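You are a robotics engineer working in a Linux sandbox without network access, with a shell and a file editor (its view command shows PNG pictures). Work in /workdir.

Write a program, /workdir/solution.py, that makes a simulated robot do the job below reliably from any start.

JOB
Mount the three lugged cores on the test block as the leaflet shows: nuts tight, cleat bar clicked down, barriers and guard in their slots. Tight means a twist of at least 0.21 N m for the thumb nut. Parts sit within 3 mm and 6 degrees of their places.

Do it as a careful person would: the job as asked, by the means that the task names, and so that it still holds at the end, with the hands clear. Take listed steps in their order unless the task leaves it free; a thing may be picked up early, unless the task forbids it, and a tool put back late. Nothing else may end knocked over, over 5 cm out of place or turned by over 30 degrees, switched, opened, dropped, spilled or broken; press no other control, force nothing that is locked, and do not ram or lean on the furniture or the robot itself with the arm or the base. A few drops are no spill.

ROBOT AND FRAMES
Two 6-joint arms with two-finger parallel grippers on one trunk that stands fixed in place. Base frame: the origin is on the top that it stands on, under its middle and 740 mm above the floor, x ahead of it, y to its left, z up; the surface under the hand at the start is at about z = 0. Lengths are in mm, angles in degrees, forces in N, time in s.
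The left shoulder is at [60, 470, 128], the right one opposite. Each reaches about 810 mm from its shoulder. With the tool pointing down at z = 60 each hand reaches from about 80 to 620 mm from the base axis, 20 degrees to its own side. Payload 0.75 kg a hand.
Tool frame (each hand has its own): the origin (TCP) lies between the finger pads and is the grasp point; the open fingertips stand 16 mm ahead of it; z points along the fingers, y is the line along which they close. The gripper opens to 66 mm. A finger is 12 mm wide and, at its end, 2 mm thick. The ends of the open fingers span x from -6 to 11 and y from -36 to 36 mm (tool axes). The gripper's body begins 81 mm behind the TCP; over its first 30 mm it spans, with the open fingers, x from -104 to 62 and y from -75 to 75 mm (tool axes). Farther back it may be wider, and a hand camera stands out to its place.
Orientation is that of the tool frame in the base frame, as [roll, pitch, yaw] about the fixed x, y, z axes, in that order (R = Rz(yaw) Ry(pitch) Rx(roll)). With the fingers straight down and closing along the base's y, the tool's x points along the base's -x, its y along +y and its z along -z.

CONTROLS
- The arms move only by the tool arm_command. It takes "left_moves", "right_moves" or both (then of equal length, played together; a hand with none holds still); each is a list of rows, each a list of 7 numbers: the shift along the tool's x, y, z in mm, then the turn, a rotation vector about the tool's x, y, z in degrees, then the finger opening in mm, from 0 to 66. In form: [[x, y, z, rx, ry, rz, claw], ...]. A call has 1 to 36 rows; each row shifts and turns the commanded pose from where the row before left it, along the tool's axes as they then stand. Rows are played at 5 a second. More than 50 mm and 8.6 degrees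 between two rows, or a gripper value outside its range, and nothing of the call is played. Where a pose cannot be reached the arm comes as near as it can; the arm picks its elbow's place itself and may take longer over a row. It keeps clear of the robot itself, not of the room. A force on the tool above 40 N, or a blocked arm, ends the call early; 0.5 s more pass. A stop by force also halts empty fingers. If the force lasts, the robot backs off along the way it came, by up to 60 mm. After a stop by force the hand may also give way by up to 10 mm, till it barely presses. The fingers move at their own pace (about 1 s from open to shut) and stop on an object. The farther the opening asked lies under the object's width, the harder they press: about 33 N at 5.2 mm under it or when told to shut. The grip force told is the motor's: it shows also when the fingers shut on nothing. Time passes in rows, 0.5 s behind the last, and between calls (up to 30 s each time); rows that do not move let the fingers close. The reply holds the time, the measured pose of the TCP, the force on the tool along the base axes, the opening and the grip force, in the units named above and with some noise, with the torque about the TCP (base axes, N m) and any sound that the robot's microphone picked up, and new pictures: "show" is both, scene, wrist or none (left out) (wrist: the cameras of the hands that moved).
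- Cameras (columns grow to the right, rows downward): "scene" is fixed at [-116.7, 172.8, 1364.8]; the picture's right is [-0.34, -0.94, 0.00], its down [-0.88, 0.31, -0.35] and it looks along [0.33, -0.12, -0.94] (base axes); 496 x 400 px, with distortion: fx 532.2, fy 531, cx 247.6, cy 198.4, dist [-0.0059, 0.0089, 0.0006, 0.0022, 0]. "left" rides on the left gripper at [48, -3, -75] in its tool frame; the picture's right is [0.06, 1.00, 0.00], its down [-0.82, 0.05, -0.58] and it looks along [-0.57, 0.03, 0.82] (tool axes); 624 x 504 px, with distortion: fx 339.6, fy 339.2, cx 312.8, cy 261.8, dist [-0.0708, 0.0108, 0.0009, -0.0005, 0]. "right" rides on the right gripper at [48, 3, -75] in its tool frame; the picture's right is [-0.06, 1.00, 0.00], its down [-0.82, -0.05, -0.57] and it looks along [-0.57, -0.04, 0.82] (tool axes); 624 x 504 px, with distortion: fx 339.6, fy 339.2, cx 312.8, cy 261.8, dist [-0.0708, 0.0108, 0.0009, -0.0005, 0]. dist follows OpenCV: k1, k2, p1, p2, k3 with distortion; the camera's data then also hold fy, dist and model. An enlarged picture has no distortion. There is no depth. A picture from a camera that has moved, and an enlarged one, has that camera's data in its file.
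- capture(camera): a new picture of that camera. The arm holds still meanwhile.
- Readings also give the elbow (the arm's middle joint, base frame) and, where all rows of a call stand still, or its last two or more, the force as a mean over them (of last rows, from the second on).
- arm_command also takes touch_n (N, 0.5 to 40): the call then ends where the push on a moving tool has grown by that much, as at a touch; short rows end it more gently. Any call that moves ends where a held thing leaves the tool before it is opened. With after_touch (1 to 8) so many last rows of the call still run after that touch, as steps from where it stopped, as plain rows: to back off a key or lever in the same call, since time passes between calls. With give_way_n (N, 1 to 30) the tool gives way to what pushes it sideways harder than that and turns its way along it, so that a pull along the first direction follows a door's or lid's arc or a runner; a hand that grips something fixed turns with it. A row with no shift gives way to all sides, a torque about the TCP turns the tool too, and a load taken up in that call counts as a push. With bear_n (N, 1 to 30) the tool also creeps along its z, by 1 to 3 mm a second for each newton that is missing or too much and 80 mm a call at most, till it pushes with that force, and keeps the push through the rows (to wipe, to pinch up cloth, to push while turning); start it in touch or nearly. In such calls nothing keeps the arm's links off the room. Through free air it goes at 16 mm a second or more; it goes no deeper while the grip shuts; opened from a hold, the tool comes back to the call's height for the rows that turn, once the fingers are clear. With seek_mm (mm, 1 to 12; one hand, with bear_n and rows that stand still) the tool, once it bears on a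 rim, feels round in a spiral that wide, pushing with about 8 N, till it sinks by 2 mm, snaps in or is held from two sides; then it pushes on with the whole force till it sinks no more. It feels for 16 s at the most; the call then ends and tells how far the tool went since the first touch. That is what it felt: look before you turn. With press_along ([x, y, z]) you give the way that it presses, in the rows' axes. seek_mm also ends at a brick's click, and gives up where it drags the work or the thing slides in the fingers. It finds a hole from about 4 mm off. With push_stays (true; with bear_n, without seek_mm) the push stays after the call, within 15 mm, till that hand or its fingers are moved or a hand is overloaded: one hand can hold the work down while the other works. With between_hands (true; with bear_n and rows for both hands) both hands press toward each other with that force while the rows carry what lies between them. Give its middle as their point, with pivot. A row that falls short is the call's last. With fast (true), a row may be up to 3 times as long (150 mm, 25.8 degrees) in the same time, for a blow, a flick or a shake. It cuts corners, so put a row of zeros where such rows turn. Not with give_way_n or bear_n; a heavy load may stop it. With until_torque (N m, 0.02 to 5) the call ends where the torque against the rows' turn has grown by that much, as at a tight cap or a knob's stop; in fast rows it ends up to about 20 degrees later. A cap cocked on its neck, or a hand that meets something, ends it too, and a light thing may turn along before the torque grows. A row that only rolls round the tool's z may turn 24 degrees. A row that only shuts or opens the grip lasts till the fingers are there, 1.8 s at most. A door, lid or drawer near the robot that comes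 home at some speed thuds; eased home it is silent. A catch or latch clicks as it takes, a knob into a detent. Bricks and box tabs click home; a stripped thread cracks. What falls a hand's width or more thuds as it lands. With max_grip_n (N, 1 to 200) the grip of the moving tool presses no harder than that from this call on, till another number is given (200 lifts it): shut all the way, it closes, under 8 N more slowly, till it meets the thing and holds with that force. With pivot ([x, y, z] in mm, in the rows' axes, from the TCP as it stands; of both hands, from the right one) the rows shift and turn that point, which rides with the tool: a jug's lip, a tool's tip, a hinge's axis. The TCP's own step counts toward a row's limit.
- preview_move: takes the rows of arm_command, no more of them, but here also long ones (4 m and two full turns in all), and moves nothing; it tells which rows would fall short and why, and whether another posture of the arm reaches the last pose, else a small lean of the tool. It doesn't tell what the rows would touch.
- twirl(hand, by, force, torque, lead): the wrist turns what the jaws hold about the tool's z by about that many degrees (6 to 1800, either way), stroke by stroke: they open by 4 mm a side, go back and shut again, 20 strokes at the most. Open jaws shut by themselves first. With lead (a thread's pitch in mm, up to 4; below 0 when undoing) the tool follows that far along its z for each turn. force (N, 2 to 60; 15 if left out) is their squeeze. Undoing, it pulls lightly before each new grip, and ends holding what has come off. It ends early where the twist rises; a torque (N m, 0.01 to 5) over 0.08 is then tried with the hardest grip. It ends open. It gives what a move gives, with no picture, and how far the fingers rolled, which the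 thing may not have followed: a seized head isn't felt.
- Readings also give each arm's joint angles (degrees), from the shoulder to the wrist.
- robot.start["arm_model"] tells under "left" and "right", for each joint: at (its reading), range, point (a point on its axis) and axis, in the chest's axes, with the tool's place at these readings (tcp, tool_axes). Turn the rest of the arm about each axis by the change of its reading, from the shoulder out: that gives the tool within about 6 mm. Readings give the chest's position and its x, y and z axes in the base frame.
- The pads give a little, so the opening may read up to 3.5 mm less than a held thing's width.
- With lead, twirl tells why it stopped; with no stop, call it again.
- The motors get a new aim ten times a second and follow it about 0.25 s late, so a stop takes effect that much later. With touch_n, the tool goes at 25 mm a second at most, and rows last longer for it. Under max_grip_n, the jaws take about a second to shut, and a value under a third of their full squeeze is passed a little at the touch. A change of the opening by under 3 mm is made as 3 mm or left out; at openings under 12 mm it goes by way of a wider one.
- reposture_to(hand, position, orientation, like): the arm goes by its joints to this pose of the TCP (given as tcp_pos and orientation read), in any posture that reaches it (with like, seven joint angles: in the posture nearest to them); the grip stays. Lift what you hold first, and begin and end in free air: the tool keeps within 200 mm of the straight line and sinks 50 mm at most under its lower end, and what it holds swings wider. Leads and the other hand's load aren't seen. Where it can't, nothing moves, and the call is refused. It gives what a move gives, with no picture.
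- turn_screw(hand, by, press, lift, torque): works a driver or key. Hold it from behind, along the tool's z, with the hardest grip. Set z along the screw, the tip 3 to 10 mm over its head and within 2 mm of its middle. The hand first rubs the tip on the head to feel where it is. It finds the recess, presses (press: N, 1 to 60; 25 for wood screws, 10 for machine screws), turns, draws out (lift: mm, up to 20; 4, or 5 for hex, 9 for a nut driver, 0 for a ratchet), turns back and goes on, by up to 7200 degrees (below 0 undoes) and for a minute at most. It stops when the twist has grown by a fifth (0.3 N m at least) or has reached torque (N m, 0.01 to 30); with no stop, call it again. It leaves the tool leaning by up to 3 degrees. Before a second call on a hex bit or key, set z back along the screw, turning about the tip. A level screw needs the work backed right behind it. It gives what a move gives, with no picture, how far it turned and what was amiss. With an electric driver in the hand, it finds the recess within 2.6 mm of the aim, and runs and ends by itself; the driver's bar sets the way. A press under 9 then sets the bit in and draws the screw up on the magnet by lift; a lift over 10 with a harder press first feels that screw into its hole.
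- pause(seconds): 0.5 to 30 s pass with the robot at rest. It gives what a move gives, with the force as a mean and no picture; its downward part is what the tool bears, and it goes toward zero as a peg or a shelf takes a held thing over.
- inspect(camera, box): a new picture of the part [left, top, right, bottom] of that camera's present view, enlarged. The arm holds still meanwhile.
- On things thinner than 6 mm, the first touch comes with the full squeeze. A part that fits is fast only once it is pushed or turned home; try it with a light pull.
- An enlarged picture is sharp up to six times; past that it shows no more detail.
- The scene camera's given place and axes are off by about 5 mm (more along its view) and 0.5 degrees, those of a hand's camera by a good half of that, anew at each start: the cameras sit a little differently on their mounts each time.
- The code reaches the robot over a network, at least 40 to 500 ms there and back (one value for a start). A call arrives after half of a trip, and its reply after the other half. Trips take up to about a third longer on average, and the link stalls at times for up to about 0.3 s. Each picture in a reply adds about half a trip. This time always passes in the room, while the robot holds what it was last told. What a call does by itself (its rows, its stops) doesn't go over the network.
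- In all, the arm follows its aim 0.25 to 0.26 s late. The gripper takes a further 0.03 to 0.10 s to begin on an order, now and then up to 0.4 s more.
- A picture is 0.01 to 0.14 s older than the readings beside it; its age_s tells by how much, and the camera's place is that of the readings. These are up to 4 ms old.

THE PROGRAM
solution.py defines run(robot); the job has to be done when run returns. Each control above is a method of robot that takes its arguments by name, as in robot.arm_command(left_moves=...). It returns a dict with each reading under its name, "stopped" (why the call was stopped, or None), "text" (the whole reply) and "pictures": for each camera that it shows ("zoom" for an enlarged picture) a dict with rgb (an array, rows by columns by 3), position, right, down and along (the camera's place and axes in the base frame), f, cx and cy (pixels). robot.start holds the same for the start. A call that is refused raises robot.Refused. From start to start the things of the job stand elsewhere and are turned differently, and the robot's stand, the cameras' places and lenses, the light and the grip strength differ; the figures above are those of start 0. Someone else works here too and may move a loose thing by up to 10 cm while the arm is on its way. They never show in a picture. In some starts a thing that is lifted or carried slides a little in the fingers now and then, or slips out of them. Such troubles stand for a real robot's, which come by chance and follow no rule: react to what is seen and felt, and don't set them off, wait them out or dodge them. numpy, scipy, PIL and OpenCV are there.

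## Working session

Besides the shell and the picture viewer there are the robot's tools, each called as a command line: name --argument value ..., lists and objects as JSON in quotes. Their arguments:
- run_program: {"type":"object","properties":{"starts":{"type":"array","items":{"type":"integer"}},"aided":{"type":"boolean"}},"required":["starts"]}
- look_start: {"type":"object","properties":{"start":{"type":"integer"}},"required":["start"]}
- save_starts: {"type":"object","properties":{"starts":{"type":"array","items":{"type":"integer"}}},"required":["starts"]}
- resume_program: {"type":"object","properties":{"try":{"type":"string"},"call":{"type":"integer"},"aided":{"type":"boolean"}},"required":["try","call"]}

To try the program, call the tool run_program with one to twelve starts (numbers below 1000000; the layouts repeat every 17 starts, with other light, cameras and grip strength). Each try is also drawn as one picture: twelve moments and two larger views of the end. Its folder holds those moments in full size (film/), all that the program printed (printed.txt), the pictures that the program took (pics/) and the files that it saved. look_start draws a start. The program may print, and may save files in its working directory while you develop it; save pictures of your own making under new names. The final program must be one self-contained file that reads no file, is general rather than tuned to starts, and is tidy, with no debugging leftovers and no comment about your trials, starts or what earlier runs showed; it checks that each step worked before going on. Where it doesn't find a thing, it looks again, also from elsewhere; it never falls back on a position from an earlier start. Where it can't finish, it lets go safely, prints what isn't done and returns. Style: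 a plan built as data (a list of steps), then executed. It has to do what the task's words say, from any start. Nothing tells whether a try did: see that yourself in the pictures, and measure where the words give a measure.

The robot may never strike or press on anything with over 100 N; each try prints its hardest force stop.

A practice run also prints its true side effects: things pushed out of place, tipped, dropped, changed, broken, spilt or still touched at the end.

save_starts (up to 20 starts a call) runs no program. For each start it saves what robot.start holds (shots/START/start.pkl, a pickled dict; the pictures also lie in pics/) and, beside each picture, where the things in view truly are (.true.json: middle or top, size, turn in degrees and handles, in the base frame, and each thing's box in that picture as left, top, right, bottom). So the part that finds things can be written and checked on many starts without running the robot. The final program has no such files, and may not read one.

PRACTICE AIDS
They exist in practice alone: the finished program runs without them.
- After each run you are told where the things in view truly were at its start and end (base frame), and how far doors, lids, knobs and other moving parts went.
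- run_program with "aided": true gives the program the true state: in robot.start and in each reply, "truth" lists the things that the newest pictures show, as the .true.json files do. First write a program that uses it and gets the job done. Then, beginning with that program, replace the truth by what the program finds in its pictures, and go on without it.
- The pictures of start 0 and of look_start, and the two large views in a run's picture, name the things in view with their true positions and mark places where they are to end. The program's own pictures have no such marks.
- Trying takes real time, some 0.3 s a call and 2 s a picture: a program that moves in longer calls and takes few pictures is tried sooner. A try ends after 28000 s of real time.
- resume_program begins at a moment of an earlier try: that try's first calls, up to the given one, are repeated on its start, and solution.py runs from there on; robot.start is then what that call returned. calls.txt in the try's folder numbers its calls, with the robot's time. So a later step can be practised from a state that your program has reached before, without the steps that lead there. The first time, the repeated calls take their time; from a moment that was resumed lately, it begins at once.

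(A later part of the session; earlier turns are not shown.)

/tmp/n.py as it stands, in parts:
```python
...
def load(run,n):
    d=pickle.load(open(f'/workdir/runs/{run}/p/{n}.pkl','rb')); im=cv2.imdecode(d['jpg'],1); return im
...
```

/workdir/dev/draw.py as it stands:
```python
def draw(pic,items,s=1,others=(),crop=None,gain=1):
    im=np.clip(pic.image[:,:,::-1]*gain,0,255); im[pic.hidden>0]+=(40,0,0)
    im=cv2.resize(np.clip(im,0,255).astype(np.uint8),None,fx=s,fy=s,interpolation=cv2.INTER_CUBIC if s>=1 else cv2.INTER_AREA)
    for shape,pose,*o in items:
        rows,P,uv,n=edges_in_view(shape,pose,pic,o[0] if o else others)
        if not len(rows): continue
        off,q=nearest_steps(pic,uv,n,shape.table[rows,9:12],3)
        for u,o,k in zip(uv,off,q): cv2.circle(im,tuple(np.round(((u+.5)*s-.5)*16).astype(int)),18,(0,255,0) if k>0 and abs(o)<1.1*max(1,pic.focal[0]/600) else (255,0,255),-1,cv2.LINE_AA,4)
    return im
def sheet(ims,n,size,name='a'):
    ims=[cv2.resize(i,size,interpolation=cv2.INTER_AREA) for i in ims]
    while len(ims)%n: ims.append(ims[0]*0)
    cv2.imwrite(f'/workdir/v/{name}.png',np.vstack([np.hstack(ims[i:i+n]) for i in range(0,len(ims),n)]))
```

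```bash
cd /workdir; cat src/h_bench.py src/i_routes.py
```

```text
# ---------------------------------------------------------------------------------------- bench

def views_of(point, pitches, rolls=(0,)):
    """Ways to look down on a spot from all round, so that it lies at a point of the tool's frame."""
    return [Grasp(turn(2, yaw) @ DOWN @ turn(0, roll) @ turn(1, pitch) @ inverse(shift(*point)), OPEN,
                  (abs(pitch) + abs(roll)) / 30)
            for yaw, pitch, roll in grid(np.arange(0, 360, 30), pitches, rolls)]


PART_VIEWS = views_of((-45, 0, 140), (0, -18, 18, 36))
WIDE_VIEWS = views_of((-130, 0, 260), (0, -18, 18))
BLOCK_VIEWS = views_of((-65, 0, 180), (-14, 0, 14, 28), (-16, 0, 16))
SIDE_VIEWS = views_of((-65, 0, 190), (-32, -22, 56, 66))
ON_TABLE = sureness((5, 5, 1.2), (0.7, 0.7, 5))


class Bench:
    """What is known about the things on the table, and the looks and moves that find it out."""

    def __init__(self, robot):
        self.robot = robot
        self.hands = [Hand(robot, side) for side in ("left", "right")]
        self.block = self.leaflet = None
        self.scene_error = np.eye(4)
        self.parts = [Part(kind) for kind in KINDS for _ in range(kind.count)]
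        self.surveyed = False

    def things(self, *without):
        """Shapes and poses of what is known to be on the table."""
        things = [(BLOCK, self.block), (LEAFLET, self.leaflet)]
        things += [(part.kind.shape, part.pose) for part in self.parts if part not in without]
        return [(shape, pose) for shape, pose in things if pose is not None]

    def obstacles(self, *without, also=()):
        bodies = [(np.eye(4), STAND)] + [(pose, shape.bulk) for shape, pose in self.things(*without)]
        if not self.surveyed:
            bodies.append((np.eye(4), np.array([[(*TABLE_LOW, 0), (*TABLE_HIGH, 95)]])))
        return solids([*bodies, *also])

    # Moving about

    def other(self, hand):
        return self.hands[hand is self.hands[0]]

    def move(self, hand, tool):
        goal = hand.joints_for(tool)
        if goal is None:
            raise Trouble(f"the {hand.side} arm can't reach that far")
        other = self.other(hand)
        obstacles = self.obstacles(also=other.bodies(other.joints, other.width))
        if not hand.follow(find_way(hand, goal, obstacles)):
            raise Trouble(f"the {hand.side} arm was stopped on its way")

    def park(self, hand):
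        rest = shift(270, 490 * hand.sign, 270) @ DOWN
        if gap(hand.tool, rest)[0] > 40:
            self.move(hand, rest)

    def travel(self, hand, tool):
        self.park(self.other(hand))
        self.move(hand, tool)

    def view(self, point, views=PART_VIEWS):
        """A hand camera's picture of a point on the table, by the hand that gets there best."""
        obstacles, options = self.obstacles(), []
        for hand, view in itertools.product(self.hands, views):
            reach = rate_reach(hand, view, shift(*point), obstacles, 0)
            if reach.cost < np.inf and not hand.held:
                way = np.linalg.norm(hand.joints_for(reach.tool) - hand.joints) / 400
                options.append((view.cost + reach.cost + way, hand, reach.tool))
        if not options:
            return None
        _, hand, tool = min(options, key=lambda option: option[0])
        hand.opening = OPEN
        self.travel(hand, tool)
        return hand.look()

    def view_beside(self, holder, point):
        """The other hand's picture of what a hand holds, seen along its pinch as nearly as can be."""
        hand, bodies = self.other(holder), holder.bodies(holder.joints, holder.width)
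        obstacles, options = self.obstacles(also=bodies), []
        for view in SIDE_VIEWS:
            tool = shift(*point) @ view.pose
            joints = hand.joints_for(tool)
            if joints is not None and hand.leeway(joints) > 4 and room_at(hand, joints, obstacles) > 30:
                sight = unit(point - (tool @ hand.eye)[:3, 3])
                near = unit(point - hand.shoulder) @ sight
                options.append((abs(sight @ holder.tool[:3, 1]) + 0.5 * near, tool))
        if not options:
            return None
        hand.opening = OPEN
        self.move(hand, max(options, key=lambda option: option[0])[1])
        picture = hand.look()
        self.park(hand)
        for pose, boxes in bodies:
            picture.hide(apply(pose, corners_of(boxes)))
        return picture

    def overview(self):
        """The scene camera's picture, with the arms out of the way and masked."""
        for hand in self.hands:
            self.park(hand)
        picture = Picture(self.robot.capture(camera="scene")["pictures"]["scene"])
        picture.pose = self.scene_error @ picture.pose
        picture.hide(corners_of(STAND))
        for hand in self.hands:
            for pose, boxes in hand.bodies(hand.joints, hand.width):
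                picture.hide(apply(pose, corners_of(boxes)))
        picture.table = picture.table_colour()
        return picture

    # The block

    def prepare(self):
        """Finds the leaflet and the block, and calibrates both arms and all cameras on the block."""
        scene, yaws = self.overview(), np.arange(0, 360, 4)
        score, leaflet = find_shape(LEAFLET, scene, (-400, -500), (850, 500), 8, yaws)[0]
        self.leaflet = leaflet if score > 0.6 else None
        for _, block in find_shape(BLOCK, scene, (80, -400), (560, 400), 6, yaws, count=3):
            if self.calibrate(block):
                self.scene_error = shift(*(self.block - block)[:3, 3])
                self.leaflet = None if self.leaflet is None else self.scene_error @ leaflet
                return
        raise Trouble("the test block wasn't found")

    def calibrate(self, block):
        calibration = Calibration(self.hands, block)
        for hand in self.hands:
            picture = Picture(self.robot.start["pictures"][hand.side])
            picture.pose = hand.eye
            fingers = fingers_shape(self.robot.start[f"{hand.side}_grip_width"])
            fit = fit_shape(fingers, [picture], np.eye(4), sureness(2.5, 0.25), (28, 20, 12, 6, 3, 2))
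            if fit.share > 0.6:
                calibration.add(hand, picture, fit, of_block=False)
        for hand in self.hands:
            tried, good = [], 0
            while good < 6 and len(tried) < 3 + 2 * good:
                self.travel(hand, self.next_block_view(hand, calibration.block, tried))
                tried.append(hand.joints)
                picture = hand.look()
                fit = self.sight_block(picture, calibration.block)
                if fit.share > 0.5 and fit.met > 90:
                    calibration.add(hand, picture, fit)
                    calibration.solve()
                    good += 1
            if good < 4:
                return False
        self.block = calibration.block
        return True

    def next_block_view(self, hand, block, tried):
        """The easiest view of the block at first, then the one that differs most from those tried."""
        obstacles, options = self.obstacles(), []
        for view in BLOCK_VIEWS:
            tool = block @ shift(z=20) @ view.pose
            joints = hand.joints_for(tool)
            if joints is None or hand.leeway(joints) < 5 or abs(joints[5]) > 130:
                continue
            if room_at(hand, joints, obstacles) > 35:
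                novelty = [np.linalg.norm((joints - other) * (2, 2, 2, 1, 1, 0.5)) for other in tried]
                options.append((min(novelty, default=-view.cost - abs(joints[5]) / 200), tool))
        if not options:
            raise Trouble(f"the {hand.side} arm can't get a view of the block")
        return max(options, key=lambda option: option[0])[1]

    @staticmethod
    def sight_block(picture, guess):
        """Fits the block to a hand camera's picture, which may be some centimetres off."""
        middle, yaws = guess[:2, 3], yaw_of(guess) + np.arange(-12, 13, 3)
        starts = guess, find_shape(BLOCK, picture, middle - 60, middle + 60, 4, yaws)[0][1]
        fits = [fit_shape(BLOCK, [picture], start, sureness(20, 5), reaches) for start in starts
                for reaches in ((20, 14, 10, 7, 5, 3, 2), (10, 7, 5, 3, 2))]
        return max(fits, key=lambda fit: fit.met)

    def block_in(self, picture, *others):
        """The block's pose as a hand camera sees it from there, which cancels the arm's own errors."""
        fit = fit_shape(BLOCK, [picture], self.block, sureness(0.8, 0.2), (6, 4, 3, 2), [*self.things()[1:], *others])
        return fit.pose if fit.share > 0.45 and fit.met > 12 else self.block

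    # The parts

    def slots(self):
        """The poses that a barrier has in the slots of the holder and of the block."""
        stands = [(part.pose, (-HOLDER_SLOT, HOLDER_SLOT), 0) for part in self.parts if part.kind is HOLDER]
        stands.append((self.block, (-INNER_SLOT, INNER_SLOT, -OUTER_SLOT, OUTER_SLOT), STUD_Y))
        return [pose @ shift(x, y, SLOT_FLOOR) for pose, xs, y in stands if pose is not None for x in xs]

    def movable(self):
        """The loose parts that may be put elsewhere on the table."""
        return [part for part in self.parts
                if part.pose is not None and not part.mounted and part.kind not in (HOLDER, BARRIER)]

    def is_taken(self, pose, part, kind):
        """Whether another part of that kind is known to be there."""
        return any(other is not part and other.kind is kind and other.pose is not None
                   and gap(other.pose, pose)[0] < 22 for other in self.parts)

    def spot(self, part, picture, guess, radius=30):
        """The part's pose in a hand camera's picture, or None if it isn't near the guess."""
        kind, middle, starts = part.kind, guess[:2, 3], [guess]
        if kind is not BARRIER:
            found = find_shape(kind.shape, picture, middle - radius, middle + radius, 3, kind.yaws, count=2)
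            starts += [pose @ alike for score, pose in found if score > 0.3 for alike in (np.eye(4), *kind.lookalikes)]
        fits = [fit_shape(kind.shape, [picture], start, ON_TABLE, (10, 6, 4, 3, 2), self.things(part))
                for start in starts if not self.is_taken(start, part, kind)]
        best = max(filter(kind.accepts, fits), key=lambda fit: fit.met * fit.share, default=None)
        return best and best.pose

    def find(self, part, guesses):
        """Looks closely at one guess after another, until one turns out to be the part."""
        for guess in guesses:
            picture = None if self.is_taken(guess, part, part.kind) else self.view(guess[:3, 3] + (0, 0, 10))
            pose = picture and self.spot(part, picture, guess)
            if pose is not None and gap(pose, guess)[0] > 30:
                picture = self.view(pose[:3, 3] + (0, 0, 10))
                pose = picture and self.spot(part, picture, pose)
            if pose is not None:
                part.pose = pose
                return
        part.pose = None

    def search(self, picture):
        """Follows up what looks like the missing parts in a wide picture, clear of all else first."""
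        if self.leaflet is not None:
            picture.hide(apply(self.leaflet, corners_of(LEAFLET.bulk)))
        for kind in KINDS:
            missing = [part for part in self.parts if part.kind is kind and part.pose is None]
            if missing:
                guesses = iter(self.slots() if kind is BARRIER else self.hunt(kind, picture))
                for part in missing:
                    self.find(part, guesses)

    def hunt(self, kind, picture):
        """Likely poses of a kind of part; those that lie on other known things come last."""
        found = find_shape(kind.shape, picture, TABLE_LOW, TABLE_HIGH, 4, kind.yaws, count=4 * kind.count + 2)
        others = solids([(pose, shape.bulk) for shape, pose in self.things() if shape is not LEAFLET])
        ranked = [(score - 0.3 * (clearance(solids([(pose, kind.shape.boxes)]), others) < -2), pose)
                  for score, pose in found if score > kind.least_score]
        return [pose for _, pose in sorted(ranked, key=lambda item: -item[0])]

    def take_stock(self, needed):
        """Finds the parts that are missing or no longer where they were."""
        scene = self.overview()
        for part in self.parts:
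            if not part.mounted and part.pose is not None and (part.doubtful or not still_there(part, scene)):
                self.find(part, [part.pose])
            part.doubtful = False
        self.search(scene)
        for point in SWEEP:
            if all(part.pose is not None for part in self.parts if part.kind is needed or not self.surveyed):
                break
            picture = self.view(point, WIDE_VIEWS)
            if picture:
                self.search(picture)
        self.surveyed = True


def still_there(part, scene):
    """Whether the scene picture shows a loose part where it was, or doesn't show that place."""
    middle, yaws = part.pose[:2, 3], yaw_of(part.pose) + np.array([-6, 0, 6])
    scores, shown = paint_scores(part.kind.shape, scene, middle - 12, middle + 12, 3, yaws, part.pose[2, 3])
    return shown.min() < 0.7 or scores.max() > 0.7 * part.kind.least_score


SWEEP = [(x, side * y, 0) for side in (1, -1)
         for x, y in ((380, 560), (520, 330), (280, 330), (100, 220), (200, 0), (470, 80))]


# --------------------------------------------------------------------------------------- routes

RELAY_COST = 1.6


@dataclass
class Leg:
    """One carry of a part by one hand."""
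    hand: Hand
    grasp: Grasp
    pick: Reach
    drop: Reach
    last: bool = True

    @property
    def cost(self):
        return self.pick.cost + self.drop.cost


def reaches_at(part, place, holds, obstacles):
    """For each hand and grasp that can get at the part at a place, how it does so."""
    rated = {(hand, grasp): best_reach(hand, part.kind, grasp, place, obstacles, LIFT) for hand, grasp in holds}
    for hold, reach in rated.items():
        reach.cost += (hold[1].cost + part.failed_holds.count(hold)) / 2
    return {hold: reach for hold, reach in rated.items() if reach.cost < np.inf}


def least_cost(reaches):
    return min((reach.cost for reach in reaches.values()), default=np.inf)


def likeliest(reaches, count=5):
    """The best few holds of each hand."""
    ranked = sorted(reaches, key=lambda hold: reaches[hold].cost)
    return [hold for i, hold in enumerate(ranked) if sum(other[0] is hold[0] for other in ranked[:i]) < count]


def cheapest(picks, drops):
    return min((Leg(*hold, picks[hold], drops[hold]) for hold in picks if hold in drops),
               key=lambda leg: leg.cost, default=None)


def free_places(bench, part, obstacles):
    """Where a part can be put down for a while: a barrier in a slot, anything else on the table."""
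    if part.kind is BARRIER:
        return [slot for slot in bench.slots() if not bench.is_taken(slot, None, BARRIER)]
    yaws = np.arange(0, part.kind.period, 30)
    places = [level(x, y, 0, yaw) for x, y, yaw in grid(np.arange(130, 470, 40), np.arange(-400, 401, 40), yaws)]
    corners = corners_of(part.kind.shape.bulk)
    return [place for place in places if apply(place, corners)[..., 0].max() < 485
            and clearance(solids([(place, part.kind.shape.bulk)]), obstacles, 20) > 14]


def next_leg(bench, part, place, keep_clear=()):
    """The first carry on the best route to a place, or with no place given, to any free one."""
    obstacles, holds = bench.obstacles(part), list(itertools.product(bench.hands, part.kind.grasps))
    picks = reaches_at(part, part.pose, holds, obstacles)
    drops = {} if place is None else reaches_at(part, place, holds, obstacles)
    best = cheapest(picks, drops)
    least = best.cost if best else np.inf
    firsts, seconds = likeliest(picks), likeliest(drops)
    if place is None or least > least_cost(picks) + least_cost(drops) + RELAY_COST + 0.5:
        for spot in free_places(bench, part, bench.obstacles(part, also=[(bench.block, WORK_ROOM), *keep_clear])):
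            rest = RELAY_COST + gap(spot, part.pose)[0] / 2000
            if place is not None:
                second = cheapest(reaches_at(part, spot, seconds, obstacles), drops)
                rest += second.cost if second else np.inf
            first = cheapest(picks, reaches_at(part, spot, firsts, obstacles)) if rest < least else None
            if first and first.cost + rest < least:
                best, least, first.last = first, first.cost + rest, place is None
    if best is None:
        raise Trouble(f"neither hand can bring the {part.kind.name} there")
    return best


def in_the_way_of(bench, part):
    """A loose part that lies too close for the fingers to get at this one well, if there is any."""
    holds = list(itertools.product(bench.hands, part.kind.grasps))
    near = [other for other in bench.movable() if other is not part and gap(other.pose, part.pose)[0] < 230]
    costs = {other: least_cost(reaches_at(part, part.pose, holds, bench.obstacles(part, other)))
             + (other is not None) * (RELAY_COST - 0.8) for other in (None, *near)}
    return min(costs, key=costs.get)
```

```bash
cd /workdir; cat src/j_handling.py src/j_tighten.py src/k_job.py
```

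```text
# ------------------------------------------------------------------------------------- handling

JUST_GRIPPED = sureness((0.8, 0.5, 0.6), (1.2, 2, 1.2))
SLID = sureness((10, 0.6, 10), (2, 25, 2))
FROM_ASIDE = sureness((2.5, 1.2, 1.2), (0.5, 6, 0.5))
SLIDES = [shift(x, 0, z + 10) @ turn(1, pitch) @ shift(z=-10)
          for x, z, pitch in grid((-9, -4, 0, 4, 9), (0, 5), (-30, -18, -8, 0, 8, 18, 30))]


def misplacement(kind, pose, place):
    """By how many mm the part's middle, and by how many degrees the part, is off a place."""
    pose = kind.nearest_turn(pose, place)
    return np.linalg.norm(apply(pose, kind.middle) - apply(place, kind.middle)), gap(pose, place)[1]


class Carry:
    """Takes a part along one leg of its route.

    The hand's own camera follows how the part sits in the fingers. Where that isn't enough, the
    other hand's camera measures the part against the block, and the difference is kept as a bias.
    """

    def __init__(self, bench, part, leg):
        self.bench, self.part, self.kind = bench, part, part.kind
        self.leg, self.hand, self.grasp = leg, leg.hand, leg.grasp
        self.place = self.on_block = None
        self.bias = np.eye(4)

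    def run(self):
        try:
            self.pick_up()
            self.set_down(self.leg.drop.place)
        except Trouble:
            self.part.failed_holds.append((self.hand, self.grasp))
            self.put_back()
            raise
        finally:
            self.let_go()

    @property
    def hold(self):
        return self.hand.held[1] @ self.bias

    @property
    def pose(self):
        return self.hand.tool @ self.hold

    @property
    def height(self):
        return self.hand.tool[2, 3] - self.tool_at(0)[2, 3]

    # Picking up

    def pick_up(self):
        hand, place, clear = self.hand, self.leg.pick.place, self.kind.clear
        hand.opening = OPEN
        self.bench.travel(hand, shift(z=LIFT) @ place @ self.grasp.pose)
        place = self.sight_part(place, (12, 8, 5, 3, 2))
        hand.glide(shift(z=clear + 8) @ place @ self.grasp.pose)
        place = self.sight_part(place, (6, 4, 3, 2))
        hand.opening = self.leg.pick.opening
        hand.glide(shift(z=clear) @ place @ self.grasp.pose, 5)
        hand.settle(shift(z=clear) @ place @ self.grasp.pose, within=0.7, degrees=1.5)
        if not hand.lower_to((place @ self.grasp.pose)[2, 3]):
            raise Trouble(f"the fingers met something on the way to the {self.kind.name}")
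        hand.grip(0)
        if not -4.5 < hand.width - self.grasp.width < 2.5 or hand.width < 1.2:
            self.part.doubtful = True
            raise Trouble(f"the fingers didn't close on the {self.kind.name}")
        hold = inverse(hand.tool) @ place
        hold[1, 3] = inverse(self.grasp.pose)[1, 3]
        hand.held, self.part.pose = (self.part, hold), None
        if not (hand.rise(self.kind.entry + 4, 4) and hand.rise(LIFT - self.kind.entry - 4)):
            raise Trouble(f"the {self.kind.name} didn't come up")
        self.sight_hold(hand.look(), fresh=True)

    def sight_part(self, place, reaches):
        """Where the part lies, as seen from just above; if it has moved, the route is given up."""
        part, picture = self.part, self.hand.look()
        fit = fit_shape(self.kind.shape, [picture], place, ON_TABLE, reaches, self.bench.things(part))
        if fit.share < 0.8 * self.kind.least_share or max(misplacement(self.kind, fit.pose, place)) > 9:
            part.doubtful = True
            raise Trouble(f"the {self.kind.name} is no longer where it was")
        part.pose = fit.pose
        seen = self.kind.nearest_turn(part.pose, place)
        return seen if tilt_of(seen) > 3 else level(*seen[:3, 3], yaw_of(seen))

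    # Looking at what is held

    def sight_hold(self, picture, fresh=False):
        """Checks how the part sits in the fingers; once known, that changes only on clear evidence."""
        hand, hold = self.hand, self.hand.held[1]
        guess, others = hand.tool @ hold, self.bench.things(self.part)

        def fit_from(slide, sure, reaches):
            return fit_shape(self.kind.shape, [picture], guess, seen_from(sure, inverse(hold)), reaches, others,
                             hand.tool @ slide @ hold)

        fit = fit_from(np.eye(4), JUST_GRIPPED, (12, 8, 5, 3, 2) if fresh else (4, 3, 2))
        if fit.share < self.kind.least_share:
            slid = max((fit_from(slide, SLID, (10, 6, 3, 2)) for slide in SLIDES), key=lambda fit: fit.met * fit.share)
            fit = slid if slid.share > fit.share + 0.15 else fit
        if fit.share < 0.4:
            raise Trouble(f"the {self.kind.name} isn't in the fingers as it should be")
        if fresh or fit.pixels_from(guess) > 0.8:
            hand.held = self.part, inverse(hand.tool) @ fit.pose

    def sight_both(self):
        """Measures the hold, and the place as this hand's camera sees it."""
        picture = self.hand.look()
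        self.sight_hold(picture)
        if self.on_block is not None:
            self.place = self.bench.block_in(picture, (self.kind.shape, self.pose)) @ self.on_block

    def sight_from_aside(self):
        picture = self.bench.view_beside(self.hand, apply(self.pose, self.kind.middle))
        if picture is None:
            return
        guess = self.pose
        if self.on_block is not None:
            block = self.bench.block_in(picture, (self.kind.shape, guess))
            guess = block @ self.on_block @ inverse(self.place) @ guess
        fit = fit_shape(self.kind.shape, [picture], guess, seen_from(FROM_ASIDE, inverse(self.hold)),
                        (14, 10, 6, 4, 3, 2), self.bench.things(self.part))
        if self.kind.accepts(fit):
            self.bias = self.bias @ inverse(guess) @ fit.pose

    # Putting down

    def tool_at(self, height):
        """The tool's pose that has the part so high above its place."""
        return shift(z=height) @ self.place @ inverse(self.hold)

    def set_down(self, place):
        hand, on_block = self.hand, inverse(self.bench.block) @ place
        self.place, self.on_block = place, on_block if np.all(abs(on_block[:2, 3]) < (130, 95)) else None
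        entry = self.kind.entry if place[2, 3] > 5 else 0
        self.bench.travel(hand, self.tool_at(LIFT))
        self.sight_both()
        for attempt in range(6):
            hand.glide(self.tool_at(entry + 16), 5)
            self.sight_both()
            if entry and (self.kind is GUARD or self.kind is BARRIER and attempt):
                self.sight_from_aside()
            if self.go_in(entry):
                return
            hand.back_off(entry + 22 - self.height)
        raise Trouble(f"the {self.kind.name} doesn't go into its place")

    def go_in(self, entry):
        """Lines the part up just above where it meets the block, and lowers it; tells if it is home."""
        hand = self.hand
        hand.glide(self.tool_at(entry + 7), 5)
        self.sight_both()
        hand.settle(self.tool_at(entry + 4.5), apply(self.hold, self.kind.lead), degrees=self.kind.yaw_play)
        if entry > 5:
            hand.sink(self.height - entry + 5)
            if self.height > entry - 2.5:
                hand.sink(3)
            if self.height > entry - 2:
                return False
        hand.lower_to(self.tool_at(-0.5)[2, 3])
        if self.kind is BAR and entry and not self.click_down():
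            return False
        self.sight_both()
        mm, degrees = misplacement(self.kind, self.pose, self.place)
        return mm < 2.5 and degrees < 4

    def click_down(self):
        """Presses ever harder, until the catches are heard to take."""
        return any("snap" in self.hand.press(newtons)["text"] for newtons in (18, 22, 26, 30, 30))

    def put_back(self):
        """Brings a part that is still held to where it came from, or else down onto what is under it."""
        try:
            if self.hand.held:
                self.set_down(self.leg.pick.place)
        except Trouble:
            if self.hand.held:
                self.part.doubtful = True
                self.hand.rise(-self.pose[2, 3], 3, touch_n=12)

    def let_go(self):
        hand = self.hand
        if hand.held:
            self.part.pose, hand.held = self.pose, None
        if hand.opening == 0:
            hand.grip(min(self.leg.pick.opening, self.leg.drop.opening))
        hand.back_off()


# ----------------------------------------------------------------------------------- tightening

THREAD_LEAD, THREAD_LENGTH = 1.25, 7.0
TIGHT, LEAST_TIGHT = 0.33, 0.25


class Tightening:
    """Runs a nut down its stud in strokes about the stud's axis, the fingers staying clear of the lug."""

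    def __init__(self, bench, nut, seat):
        self.bench, self.nut, self.seat = bench, nut, seat
        self.height = float(np.clip((inverse(seat) @ nut.pose)[2, 3], 0, THREAD_LENGTH))
        self.frictions = []
        obstacles = bench.obstacles(nut, *(part for part in bench.parts if part.mounted))
        options = itertools.product(bench.hands, NUT.grasps, (0, 180), (42, 30, 20))
        cost, self.hand, self.grasp, self.middle, self.sweep = min(
            ((self.rate(*option, obstacles), *option) for option in options), key=lambda rated: rated[0])
        if cost == np.inf:
            raise Trouble("neither hand can turn the nut")

    def rate(self, hand, grasp, middle, sweep, obstacles):
        reaches = [rate_reach(hand, grasp, self.seat @ turn(2, middle + angle), obstacles, LIFT)
                   for angle in (-sweep, 0, sweep)]
        cost = max(reach.cost for reach in reaches)
        if cost == np.inf or np.ptp([hand.joints_for(reach.tool)[5] for reach in reaches]) > 180:
            return np.inf
        return cost + 2 * grasp.cost + 20 / sweep

    def tool_at(self, angle, above=0.0):
        return self.seat @ level(0, 0, self.height + above, self.middle + angle) @ self.grasp.pose

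    def swing(self, start, end, opening, **options):
        """Sets the fingers, then swings the hand about the stud."""
        hand, count = self.hand, int(abs(end - start) / 8) + 2
        path = [arm_joints(hand.shoulder, self.tool_at(angle)) for angle in np.linspace(start, end, count)[1:]]
        regrip, hand.opening = hand.opening != opening, opening
        return hand.follow(path, regrip, **options)

    def swing_back(self, start):
        if not self.swing(start, self.sweep, self.grasp.width + 9):
            raise Trouble("the hand was stopped beside the nut")
        self.frictions.append(-self.hand.twist)

    def run(self):
        hand = self.hand
        self.approach()
        try:
            for _ in range(int(1.5 * 180 * THREAD_LENGTH / THREAD_LEAD / self.sweep)):
                free = self.swing(self.sweep, -self.sweep, 0, until_torque=0.14)
                if abs(hand.width - self.grasp.width + 2) > 4:
                    raise Trouble("the nut isn't between the fingers")
                angle = wrap(yaw_of(inverse(self.tool_at(0) @ inverse(self.grasp.pose))
                                    @ hand.tool @ inverse(self.grasp.pose)))
                self.height = max(self.height - THREAD_LEAD * (self.sweep - angle) / 360, 0)
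                self.swing_back(angle)
                if not free and self.draw_tight():
                    return
            raise Trouble("the nut doesn't get tight")
        finally:
            hand.grip(self.grasp.width + 12)
            hand.back_off()
            self.nut.pose = self.seat @ shift(z=self.height)

    def approach(self):
        hand, on_block = self.hand, inverse(self.bench.block) @ self.seat
        hand.opening = OPEN
        self.bench.travel(hand, self.tool_at(self.sweep, LIFT))
        hand.glide(self.tool_at(self.sweep, 26))
        self.seat = self.bench.block_in(hand.look()) @ on_block
        hand.opening = self.grasp.width + 12
        hand.glide(self.tool_at(self.sweep, NUT.clear), 5)
        hand.settle(self.tool_at(self.sweep, NUT.clear), inverse(self.grasp.pose)[:3, 3], degrees=3)
        if not hand.lower_to(self.tool_at(self.sweep)[2, 3]):
            raise Trouble("the fingers met something on the way to the nut")

    def draw_tight(self):
        """Turns on in small steps and feels the twist, less the joint's own friction."""
        twists = [0.0]
        for angle in np.arange(self.sweep, -self.sweep, -2.5):
            self.swing(angle, angle - 2.5, 0)
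            twists.append(self.hand.twist - np.median(self.frictions))
            if np.mean(twists[-2:]) > TIGHT:
                return True
        if sorted(twists)[-3] > LEAST_TIGHT:
            return True
        self.swing_back(angle - 2.5)
        return False


# ------------------------------------------------------------------------------------------ job

@dataclass
class Step:
    """One of the leaflet's steps: a kind of part, its place on the block, and where it is let go."""
    name: str
    kind: Kind
    place: np.ndarray
    above: float = 0.0


PLAN = [*(Step(f"{paint} core on its stud", CORES[paint], shift(x, STUD_Y - LUG_HOLE, SEAT_Z))
          for paint, x in PHASES.items()),
        *(Step(f"thumb nut tight on the {paint} core", NUT, shift(x, STUD_Y, SEAT_Z + LUG_THICKNESS), THREAD_LENGTH)
          for paint, x in PHASES.items()),
        Step("cleat bar clicked down", BAR, shift(0, SADDLE_Y, SADDLE_TOP)),
        Step("barrier between red and yellow", BARRIER, shift(-INNER_SLOT, STUD_Y, SLOT_FLOOR)),
        Step("barrier between yellow and blue", BARRIER, shift(INNER_SLOT, STUD_Y, SLOT_FLOOR)),
        Step("guard in its slots", GUARD, shift(0, STUD_Y, SLOT_FLOOR))]
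ATTEMPTS = 8


def bring(bench, part, place, keep_clear=()):
    """Carries a part to a place, if need be by way of another; returns the hand that did so last."""
    for _ in range(3):
        leg = next_leg(bench, part, place, keep_clear)
        Carry(bench, part, leg).run()
        if leg.last:
            return leg.hand
    raise Trouble(f"the {part.kind.name} doesn't get to its place")


def make_room(bench, part):
    """Puts aside what stands over the block, or in the way of the fingers at the part."""
    room = solids([(bench.block, WORK_ROOM)])
    for other in bench.movable():
        if other is not part and clearance(solids([(other.pose, other.kind.shape.bulk)]), room) < -8:
            bring(bench, other, None)
    other = in_the_way_of(bench, part)
    if other:
        bring(bench, other, None, [(part.pose, part.kind.shape.bulk + [[-75], [75]])])


def mount(bench, step):
    """Takes a step from wherever things stand to its end, and checks the result."""
    bench.take_stock(step.kind)
    place = bench.block @ step.place
    parts = [part for part in bench.parts if part.kind is step.kind and part.pose is not None and not part.mounted]
    if not parts:
        raise Trouble(f"the {step.kind.name} wasn't found")
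    part = min(parts, key=lambda part: gap(part.pose, place)[0])
    if not is_near(part, place, step.above):
        make_room(bench, part)
        hand = bring(bench, part, place @ shift(z=step.above))
        if step.above:
            check(bench, hand, part, step.place @ shift(z=step.above))
    else:
        hand = None
    if step.kind is NUT:
        tightening = Tightening(bench, part, place)
        tightening.run()
        hand = tightening.hand
    check(bench, hand, part, step.place)
    part.mounted = True


def is_near(part, place, above):
    off = inverse(place) @ part.pose
    return part.kind is NUT and np.hypot(*off[:2, 3]) < 2.5 and -2 < off[2, 3] < above + 2 and tilt_of(off) < 5


def check(bench, hand, part, on_block):
    """Looks at a part that the hand has just left, and measures how it sits on the block."""
    hand.grip(OPEN)
    picture = hand.look()
    block = bench.block_in(picture)
    fit = fit_shape(part.kind.shape, [picture], block @ inverse(bench.block) @ part.pose, sureness(1.2, 2),
                    (8, 5, 3, 2), bench.things(part))
    part.pose = bench.block @ inverse(block) @ fit.pose
    mm, degrees = misplacement(part.kind, fit.pose, block @ on_block)
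    if fit.share < 0.45 or mm > 2.6 or degrees > 5:
        part.doubtful = True
        raise Trouble(f"the {part.kind.name} doesn't sit in its place")


def carry_out(bench, step):
    for attempt in range(1, ATTEMPTS + 1):
        try:
            return mount(bench, step)
        except Trouble:
            if attempt == ATTEMPTS:
                raise


def run(robot):
    bench, left = Bench(robot), list(PLAN)
    try:
        bench.prepare()
        while left:
            carry_out(bench, left[0])
            left.pop(0)
    except (Trouble, robot.Refused) as trouble:
        print(f"Stopped: {trouble}. Not done: {'; '.join(step.name for step in left)}.")
    for hand in bench.hands:
        bench.park(hand)
```

```bash
cd /workdir; cat dev/harness.py dev/core.py dev/sm.py dev/rg.sh; python3 dev/sm.py 034 700
```

```text
"""dev harness: logs, overlays, checkpoints"""
import glob,pickle,json,time,sys,os,traceback
for _f in sorted(glob.glob('/workdir/src/*.py')): exec(compile(open(_f).read(),_f,'exec'))
np.set_printoptions(precision=2,suppress=True,linewidth=170)
exec(open('/workdir/dev/draw.py').read())
LOG=open('log.txt','w',buffering=1); os.makedirs('p',exist_ok=True)
class Rec:
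    def __init__(s,robot): s._r=robot; s.start=robot.start; s.Refused=robot.Refused; s.n=0; s.t=0; s.truth=robot.start.get('truth'); s.npic=0
    def __getattr__(s,k):
        if k.startswith('__'): raise AttributeError(k)
        def f(**kw):
            r=getattr(s._r,k)(**kw); s.n+=1; s.t=r.get('time_s',s.t); s.truth=r.get('truth') or s.truth
            if k!='capture': CALLS.append((s.n,k,kw,{a:b for a,b in r.items() if a not in('pictures','truth')}))
            if k!='capture':
                side='left' if 'left_moves' in kw or kw.get('hand')=='left' else 'right'
                odd=[l for l in r['text'].split('\n') if not any(l.startswith(a) for a in ('time_s','left_','right_','chest')) and 'joints allow' not in l and 'stops so far' not in l]
                opt={a:b for a,b in kw.items() if not a.endswith('_moves') and a!='show'}
                if VERBOSE or odd and odd!=[''] or r.get('stopped'): log(f'  {k}',side,r.get(side+'_tcp_pos') if r.get('stopped') else '',opt or '',len(kw.get(side+'_moves',[])),'STOP '+str(r['stopped']) if r.get('stopped') else '',' | '.join(odd)[:400],'F',r.get(side+'_ft_force'),'T',r.get(side+'_torque'),'w',r.get(side+'_grip_width'))
            return r
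        return f
VERBOSE=False; CALLS=[]
REC=None
def log(*a): print(f'[{REC.n} {REC.t:.0f}]',*a,file=LOG)
def P(T): 
    return 'None' if T is None else '(%.1f %.1f %.1f | %.1f t%.1f)'%(*T[:3,3],yaw_of(T),tilt_of(T))
def TW(t): return '('+' '.join('%.1f'%x for x in t)+')'
def name_of(shape):
    for k in KINDS:
        if k.shape is shape: return k.name
    return 'block' if shape is BLOCK else 'fingers'
FITS=[]; LASTFIT=[None]
_fit_shape=fit_shape
def fit_shape(shape,pictures,guess,prior,reaches=(8,5,3,2),others=(),start=None):
    f=_fit_shape(shape,pictures,guess,prior,reaches,others,start)
    pic=pictures[-1]; LASTFIT[0]=f
    if not hasattr(pic,'n'): pic.n=REC.n
    FITS.append((pic.n,name_of(shape),guess,f.pose,f.seen,f.met,[(name_of(s) if s is not LEAFLET else None,p) for s,p in others]))
    return f
_picture=Hand.picture
def picture(self,data):
    p=_picture(self,data); p.n=REC.n; os.makedirs('p',exist_ok=True)
    pickle.dump(dict(jpg=cv2.imencode('.png',np.asarray(data['rgb'],np.uint8))[1],data={k:v for k,v in data.items() if k!='rgb'},pose=p.pose,hidden=cv2.imencode('.png',p.hidden)[1],table=p.table,tool=self.tool,side=self.side,width=self.width,truth=REC.truth),open(f'p/{p.n}.pkl','wb'))
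    return p
Hand.picture=picture
def wrap_log(cls,name,after=None,before=None):
    old=getattr(cls,name)
    def f(*a,**k):
        if before: before(*a,**k)
        try: r=old(*a,**k)
        except Trouble as e:
            if not getattr(e,'logged',0): log('TROUBLE in',name,':',e); e.logged=1
            raise
        if after: after(r,*a,**k)
        return r
    setattr(cls,name,f)
def start(robot):
    global REC
    REC=Rec(robot); return REC
def finish(): pickle.dump(FITS,open('fits.pkl','wb'))
wrap_log(Calibration,'add',lambda r,c,h,p,f,of_block=True: log('cal',h.side,f.met,f.seen,TW(between(c.block,f.pose)) if of_block else TW(to_twist(f.pose))))
wrap_log(Bench,'calibrate',lambda r,b,g: log('calibrated',r,P(b.block),'from',P(g),*[TW(h.offsets) for h in b.hands]))
wrap_log(Bench,'spot',lambda r,b,part,p,g,radius=30: log('spot',part.kind.name,P(g),'->',P(r),[(f[5],f[4]) for f in FITS if f[0]==p.n and f[1]==part.kind.name]))
def _sv(p,b):
    p.n=REC.n; pickle.dump((p.image.astype(np.uint8),{k:v for k,v in p.__dict__.items() if k!='image'},b.block,b.leaflet,REC.truth),open(f'p/s{p.n}.pkl','wb'))
wrap_log(Bench,'overview',_sv)
wrap_log(Bench,'move')
wrap_log(Carry,'pick_up',before=lambda c: log('PICK',c.kind.name,c.hand.side,'grasp',TW(to_twist(c.grasp.pose)),'cost %.1f %.1f'%(c.leg.pick.cost,c.leg.drop.cost),'open',c.leg.pick.opening,c.leg.drop.opening,P(c.leg.pick.place),'->',P(c.leg.drop.place),'' if c.leg.last else 'RELAY'))
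wrap_log(Carry,'sight_part',lambda r,c,place,reaches: log(' part',TW(between(place,FITS[-1][3])),FITS[-1][5],FITS[-1][4]))
def _hl(r,c,p,**k):
    fs=[f for f in FITS[-80:] if f[0]==p.n and f[1]==c.kind.name]; b=max(fs,key=lambda f:f[5]**2/max(f[4],1)); log(' hold',TW(to_twist(c.hand.held[1]@c.grasp.pose)),fs[0][5],fs[0][4],*(('slid',b[5],b[4]) if len(fs)>1 else ()),'w',c.hand.width)
wrap_log(Carry,'sight_hold',_hl)
wrap_log(Carry,'sight_both',lambda r,c: log('   block',TW(between(c.bench.block,FITS[-1][3])) if c.on_block is not None else '',FITS[-1][5],FITS[-1][4],'part off',TW(between(c.place,c.pose))))
wrap_log(Carry,'sight_from_aside',lambda r,c: log(' ASIDE bias',TW(to_twist(c.bias)),FITS[-1][1],FITS[-1][5],FITS[-1][4],'block',TW(between(c.bench.block,FITS[-2][3])),FITS[-2][5],FITS[-2][4],'pic',FITS[-1][0]))
wrap_log(Carry,'go_in',lambda r,c,e: log(' GO_IN',r,TW(between(c.place,c.pose)),'F',c.hand.reply[c.hand.side+'_ft_force']))
N0=[0]
wrap_log(Hand,'settle',before=lambda *a,**k: N0.__setitem__(0,REC.n),after=lambda r,h,pose,point=NONE,**k: log(' settled',REC.n-N0[0],'el %.0f'%h.joints[2],TW(apply(h.tool,point)-apply(pose,point)),TW(between(pose,h.tool)[3:])))
wrap_log(Hand,'lower_to',lambda r,h,z,**k: log(' lowered %.1f'%(h.tool[2,3]-z),r,'F',h.reply[h.side+'_ft_force']))
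def save_state(b,name):
    hs=b.hands; rb=b.robot
    st=dict(hands=[{k:v for k,v in h.__dict__.items() if k not in('robot','held','reply')} for h in hs],held=[h.held and (b.parts.index(h.held[0]),h.held[1]) for h in hs],bench={k:v for k,v in b.__dict__.items() if k not in('robot','hands','parts')},parts=[{k:v for k,v in p.__dict__.items() if k not in('kind','failed_holds')} for p in b.parts],n=REC.n)
    pickle.dump(st,open(f'state_{name}.pkl','wb')); log('STATE',name)
def load_state(robot,path):
    st=pickle.load(open(glob.glob('/workdir/runs/'+path)[0],'rb')); b=Bench.__new__(Bench); b.__dict__.update(st['bench']); b.robot=robot; b.hands=[]
    b.parts=[Part(k) for k in KINDS for _ in range(k.count)]
    for p,d in zip(b.parts,st['parts']): p.__dict__.update(d); p.failed_holds=[]
    for d,held in zip(st['hands'],st['held']):
        h=Hand.__new__(Hand); h.__dict__.update(d); h.robot=robot; h.held=held and (b.parts[held[0]],held[1]); b.hands.append(h)
    REC.n=st['n']; return b
MOVES=[]
_follow=Hand.follow
def follow(self,path,*a,**o):
    q0,s0=self.joints,self.drag; r=_follow(self,path,*a,**o)
    if len(path): MOVES.append((REC.n,self.side,q0,s0,np.array(path),self.joints,self.drag,r,sys._getframe(1).f_code.co_name,sys._getframe(2).f_code.co_name,self.reply[self.side+'_ft_force']))
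    return r
Hand.follow=follow
def finish(): pickle.dump(FITS,open('fits.pkl','wb')); pickle.dump(MOVES,open('moves.pkl','wb')); pickle.dump(({a:b for a,b in REC.start.items() if a not in('pictures','truth')},CALLS),open('calls.pkl','wb'))
def wrap_fn(name,after=None,before=None):
    old=globals()[name]
    def f(*a,**k):
        if before: before(*a,**k)
        try: r=old(*a,**k)
        except Trouble as e:
            if not getattr(e,'logged',0): log('TROUBLE in',name,':',e); e.logged=1
            raise
        if after: after(r,*a,**k)
        return r
    globals()[name]=f
wrap_fn('mount',before=lambda b,step: log('STEP',step.name))
wrap_fn('carry_out',before=lambda b,step: save_state(b,str([s is step for s in PLAN].index(True))))
wrap_fn('check',lambda r,b,h,part,ob: log(' CHECK',part.kind.name,TW(between(b.block@ob,part.kind.nearest_turn(part.pose,b.block@ob))),FITS[-1][5],FITS[-1][4]))
wrap_log(Tightening,'run',before=lambda t: log('TIGHTEN',t.hand.side,TW(to_twist(t.grasp.pose)),t.middle,t.sweep,'h %.1f'%t.height))
TWISTS=[]
wrap_log(Tightening,'swing',lambda r,t,a,b,o,**k: TWISTS.append('%.2f'%t.hand.twist) if o==0 else None)
wrap_log(Tightening,'draw_tight',lambda r,t: (log(' tight',r,'h %.1f fr %.2f'%(t.height,np.median(t.frictions)),*TWISTS),TWISTS.clear()),before=lambda t: TWISTS.append('|'))
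wrap_log(Hand,'press',lambda r,h,n,**k: log(' pressed',n,P(h.tool),h.reply[h.side+'_ft_force']))
_run=run
def run(robot,state=None):
    global PLAN
    robot=start(robot)
    try:
        if state:
            b=load_state(robot,state)
            for step in PLAN[int(state.split('_')[-1][:-4]):]: carry_out(b,step)
        else: _run(robot)
    except Trouble as e: log('END',e)
    except Exception: log(traceback.format_exc()); raise
    finally: log('FINISHED'); finish()
import glob,pickle,json,time,sys
for _f in sorted(glob.glob('/workdir/src/*.py')): exec(compile(open(_f).read(),_f,'exec'))
np.set_printoptions(precision=2,suppress=True,linewidth=170)
exec(open('/workdir/dev/draw.py').read())
"""sm.py RUN : one line per step"""
import sys,glob,re
for d in sorted(glob.glob(f'/workdir/runs/{sys.argv[1].replace("_","*_start")}'+('' if '_' in sys.argv[1] else '_start*')),key=lambda s:int(s.split('start')[-1])):
    out=[];cur=''
    for l in open(d+'/log.txt'):
        n,t=re.match(r'\[(\d+) (\d+)\]',l).groups() if l[0]=='[' else ('','')
        b=l.split(']',1)[-1].strip()
        if b.startswith('STEP'):
            nm=b.split()[1] if 'nut' not in b else 'nut'; out.append(f'|{nm[:4]}@{n}')
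        elif b.startswith('PICK'): out.append(('L' if ' left ' in b else 'R')+('r' if 'RELAY' in b else ''))
        elif b.startswith('GO_IN'): out[-1]+='+' if 'True' in b else '-'
        elif b.startswith('TIGHTEN'): out.append('T')
        elif b.startswith('TROUBLE'): out.append(f'<{n}:'+b.split(':',1)[1].strip()[:44]+'>')
        elif b.startswith('CHECK'):
            v=[float(x) for x in re.search(r'\((.*?)\)',b).group(1).split()]
            if 'nut' not in b and (max(map(abs,v[:3]))>1.9 or max(map(abs,v[3:]))>2.5): out.append('chk'+re.search(r'\(.*?\)',b).group(0))
        elif 'STOP' in b and 'until_torque' not in b: out.append(f'[STOP{n}]')
        elif 'heard' in b and 'snap' not in b: out.append(f'[{n} '+b[b.index('heard'):][:20]+']')
        elif b.startswith('Traceback'): out.append('CRASH')
    print(d.split('/')[-1],' '.join(out)[:int(sys.argv[2]) if len(sys.argv)>2 else 900])
#!/bin/bash
d=$(ls -d /workdir/runs/${1/_/*_start} | tail -1)
awk -F'[][ ]' -v a=$2 -v b=$3 '$2>=a && $2<=b' $d/log.txt | grep -v "[0-9]  stops so far\|STATE" | sed "s/, 'press_along': \[[^]]*\]//; s/the commanded pose is now the measured one.*//" | cut -c1-${W:-170} | head -${N:-60}
034_start0 |red@29 L+ L+ |yell@118 L+ L+ |blue@175 Lr+ L+ |nut@232 R+ T |nut@343 R+ T |nut@448 R+ T |clea@545 R+ |barr@579 R--+ |barr@662 R+ |guar@699 L [STOP714] <714:the guard slipped out of the fingers> |guar@716 <743:the guard wasn't found> |guar@743 <770:the guard wasn't found> |guar@770 <797:the guard wasn't found> |guar@797 <824:the guard wasn't found> |guar@824 <851:the guard wasn't found> |guar@851 <878:the guard wasn't found> |guar@878 <905:the guard wasn't found>
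034_start3 |red@29 R+ |yell@89 R+ |blue@124 R+ |nut@157 R+ <189:neither hand can turn the nut> |nut@189 <191:neither hand can turn the nut> |nut@191 <192:neither hand can turn the nut> |nut@192 <193:neither hand can turn the nut> |nut@193 <194:neither hand can turn the nut> |nut@194 <195:neither hand can turn the nut> |nut@195 <196:neither hand can turn the nut> |nut@196 <197:neither hand can turn the nut>
034_start4 |red@28 L <58:the red core is no longer where it was> |red@59 <65:neither hand can bring the red core there> |red@65 <67:neither hand can bring the red core there> |red@67 <68:neither hand can bring the red core there> |red@68 <69:neither hand can bring the red core there> |red@69 <70:neither hand can bring the red core there> |red@70 <71:neither hand can bring the red core there> |red@71 <72:neither hand can bring the red core there>
034_start6 |red@30 L+ |yell@94 <96:neither hand can bring the yellow core there> |yell@96 <97:neither hand can bring the yellow core there> |yell@97 <98:neither hand can bring the yellow core there> |yell@98 <99:neither hand can bring the yellow core there> |yell@99 <100:neither hand can bring the yellow core there> |yell@100 <101:neither hand can bring the yellow core there> |yell@101 <102:neither hand can bring the yellow core there> |yell@102 <103:neither hand can bring the yellow core there>
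034_start7 |red@31 L+ |yell@89 L+ |blue@123 <125:neither hand can bring the blue core there> |blue@125 <126:neither hand can bring the blue core there> |blue@126 <127:neither hand can bring the blue core there> |blue@127 <128:neither hand can bring the blue core there> |blue@128 <129:neither hand can bring the blue core there> |blue@129 <130:neither hand can bring the blue core there> |blue@130 <131:neither hand can bring the blue core there> |blue@131 <132:neither hand can bring the blue core there>
034_start9 |red@30 L+ |yell@92 R+ |blue@128 L+ |nut@159 L+ T |nut@261 R+ T |nut@375 R+ T |clea@479 R+ |barr@517 R-+ |barr@568 R+ |guar@605 L+
034_start10 |red@29 L+ |yell@94 Lr+ R+ |blue@157 Lr <162:the blue core is no longer where it was> |blue@163 Lr+ R+ |nut@233 <235:neither hand can bring the thumb nut there> |nut@235 <236:neither hand can bring the thumb nut there> |nut@236 <237:neither hand can bring the thumb nut there> |nut@237 <238:neither hand can bring the thumb nut there> |nut@238 <239:neither hand can bring the thumb nut there> |nut@239 <240:neither hand can bring the thumb nut there> |nut@240 <241:neither hand can bring the thumb nut there> |nut@241 <242:neither hand can bring the thumb nut there>
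034_start11 |red@30 L+ |yell@199 L+ |blue@231 L+ |nut@263 L+ T |nut@362 R+ T |nut@468 R+ T |clea@574 R <585:the fingers didn't close on the cleat bar> |clea@587 R <600:the fingers didn't close on the cleat bar> |clea@602 R+ |barr@640 Rr+ L--+ <737:the barrier doesn't sit in its place> |barr@737 Rr+ L [STOP977]--+ |barr@1031 <1222:the barrier wasn't found> |barr@1222 <1413:the barrier wasn't found> |barr@1413 <1604:the barrier wasn't found> |barr@1604 <1796:the barrier wasn't found> |barr@1796 <1987:the barrier wasn't found> |barr@1987 <2178:the barrier wasn't found> |barr@2178 <2370:the barrier wasn't found> |barr@2370 <2561:the barrier wasn't found>
```

```bash
cd /workdir; ls dev | tr '\n' ' '; echo; ls shots | tr '\n' ' '; echo; ls shots/0 shots/0/pics | tr '\n' ' '; echo; ls runs/034_start6 | tr '\n' ' '; python3 - <<'E'
import json,glob
f=glob.glob('/workdir/shots/6/**/*scene.true.json',recursive=True)[0]
print(json.dumps(json.load(open(f)))[:3000])
E
```

```text
Ts.pkl __pycache__ an1.py an2.py an3.py ba.py ba1.py ba2.py ba3.py ba4.py base.py blk.py blocks.pkl blocks.py cal19.pkl cal2.pkl cal2.py cal4.pkl core.py draw.py edge.py fing.pkl fing_g.pkl g.pkl harness.py kin.py lg.sh log5.pkl mv.py nut3.py nut4.py parts.pkl parts2.pkl rec.py rg.sh sag.py sag2.py show.py sm.py st1.py st2.py st3.py sub.py t1.py t10.py t11.py t12.py t2.py t3.py t4.py t5.py t6.py t7.py t8.py t9.py vis.py 
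0 1 10 11 12 13 14 15 16 2 3 4 5 6 7 8 9 
shots/0: pics start.pkl  shots/0/pics: 000_left.json 000_left.png 000_left.true.json 000_right.json 000_right.png 000_right.true.json 000_scene.json 000_scene.png 000_scene.true.json 
calls.pkl calls.txt film film.png fits.pkl log.txt moves.pkl p pics printed.txt solution.py state_0.pkl state_1.pkl {"time_s": 0.0, "things": [{"name": "lugged core", "centre": [117.0, -71.0, 9.0], "size": [22.0, 150.0, 18.0], "yaw": -160.0, "tilt": 0, "foot_top_z": [0.0, 18.0], "box": [240, 204, 280, 237]}, {"name": "lugged core", "centre": [287.0, 130.0, 9.0], "size": [22.0, 150.0, 18.0], "yaw": -113.0, "tilt": 0, "foot_top_z": [0.0, 18.0], "box": [180, 198, 188, 215]}, {"name": "lugged core", "centre": [141.0, 217.0, 9.0], "size": [22.0, 150.0, 18.0], "yaw": -141.0, "tilt": 0, "foot_top_z": [0.0, 18.0], "box": [158, 221, 189, 264]}, {"name": "phase barrier", "centre": [393.0, -321.0, 42.0], "size": [4.0, 70.0, 60.0], "yaw": -93.0, "tilt": 0, "foot_top_z": [12.0, 72.0], "box": [300, 102, 310, 128]}, {"name": "phase barrier", "centre": [389.0, -380.0, 42.0], "size": [4.0, 70.0, 60.0], "yaw": -93.0, "tilt": 0, "foot_top_z": [12.0, 72.0], "box": [317, 97, 328, 123]}, {"name": "terminal guard", "centre": [485.0, 112.0, 47.0], "size": [229.0, 70.0, 94.0], "yaw": 96.0, "tilt": 0, "foot_top_z": [0.0, 94.0], "box": [131, 105, 199, 158]}, {"name": "thumb nut", "centre": [118.0, -270.0, 9.0], "size": [29.0, 29.0, 18.0], "yaw": -132.0, "tilt": 0, "foot_top_z": [0.0, 18.0], "box": [312, 196, 322, 205]}, {"name": "thumb nut", "centre": [244.0, -332.0, 9.0], "size": [29.0, 29.0, 18.0], "yaw": -119.0, "tilt": 0, "foot_top_z": [0.0, 18.0], "box": [317, 154, 326, 163]}, {"name": "thumb nut", "centre": [490.0, -160.0, 9.0], "size": [29.0, 29.0, 18.0], "yaw": 18.0,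 "tilt": 0, "foot_top_z": [0.0, 18.0], "box": [244, 103, 253, 112]}, {"name": "cleat bar", "centre": [336.0, -243.0, 12.0], "size": [210.0, 22.0, 24.0], "yaw": 1.0, "tilt": 0, "foot_top_z": [0.0, 24.0], "box": [273, 112, 301, 172]}, {"name": "slotted plywood holder", "centre": [391.0, -350.0, 13.0], "size": [120.0, 90.0, 26.0], "yaw": -93.0, "tilt": 0, "foot_top_z": [0.0, 26.0], "box": [290, 99, 332, 135]}, {"name": "leaflet", "centre": [662.0, -147.0, 133.0], "size": [420.0, 193.0, 265.0], "yaw": -96.0, "tilt": 0, "foot_top_z": [0.0, 265.0], "box": [142, -4, 295, 104]}]}
```

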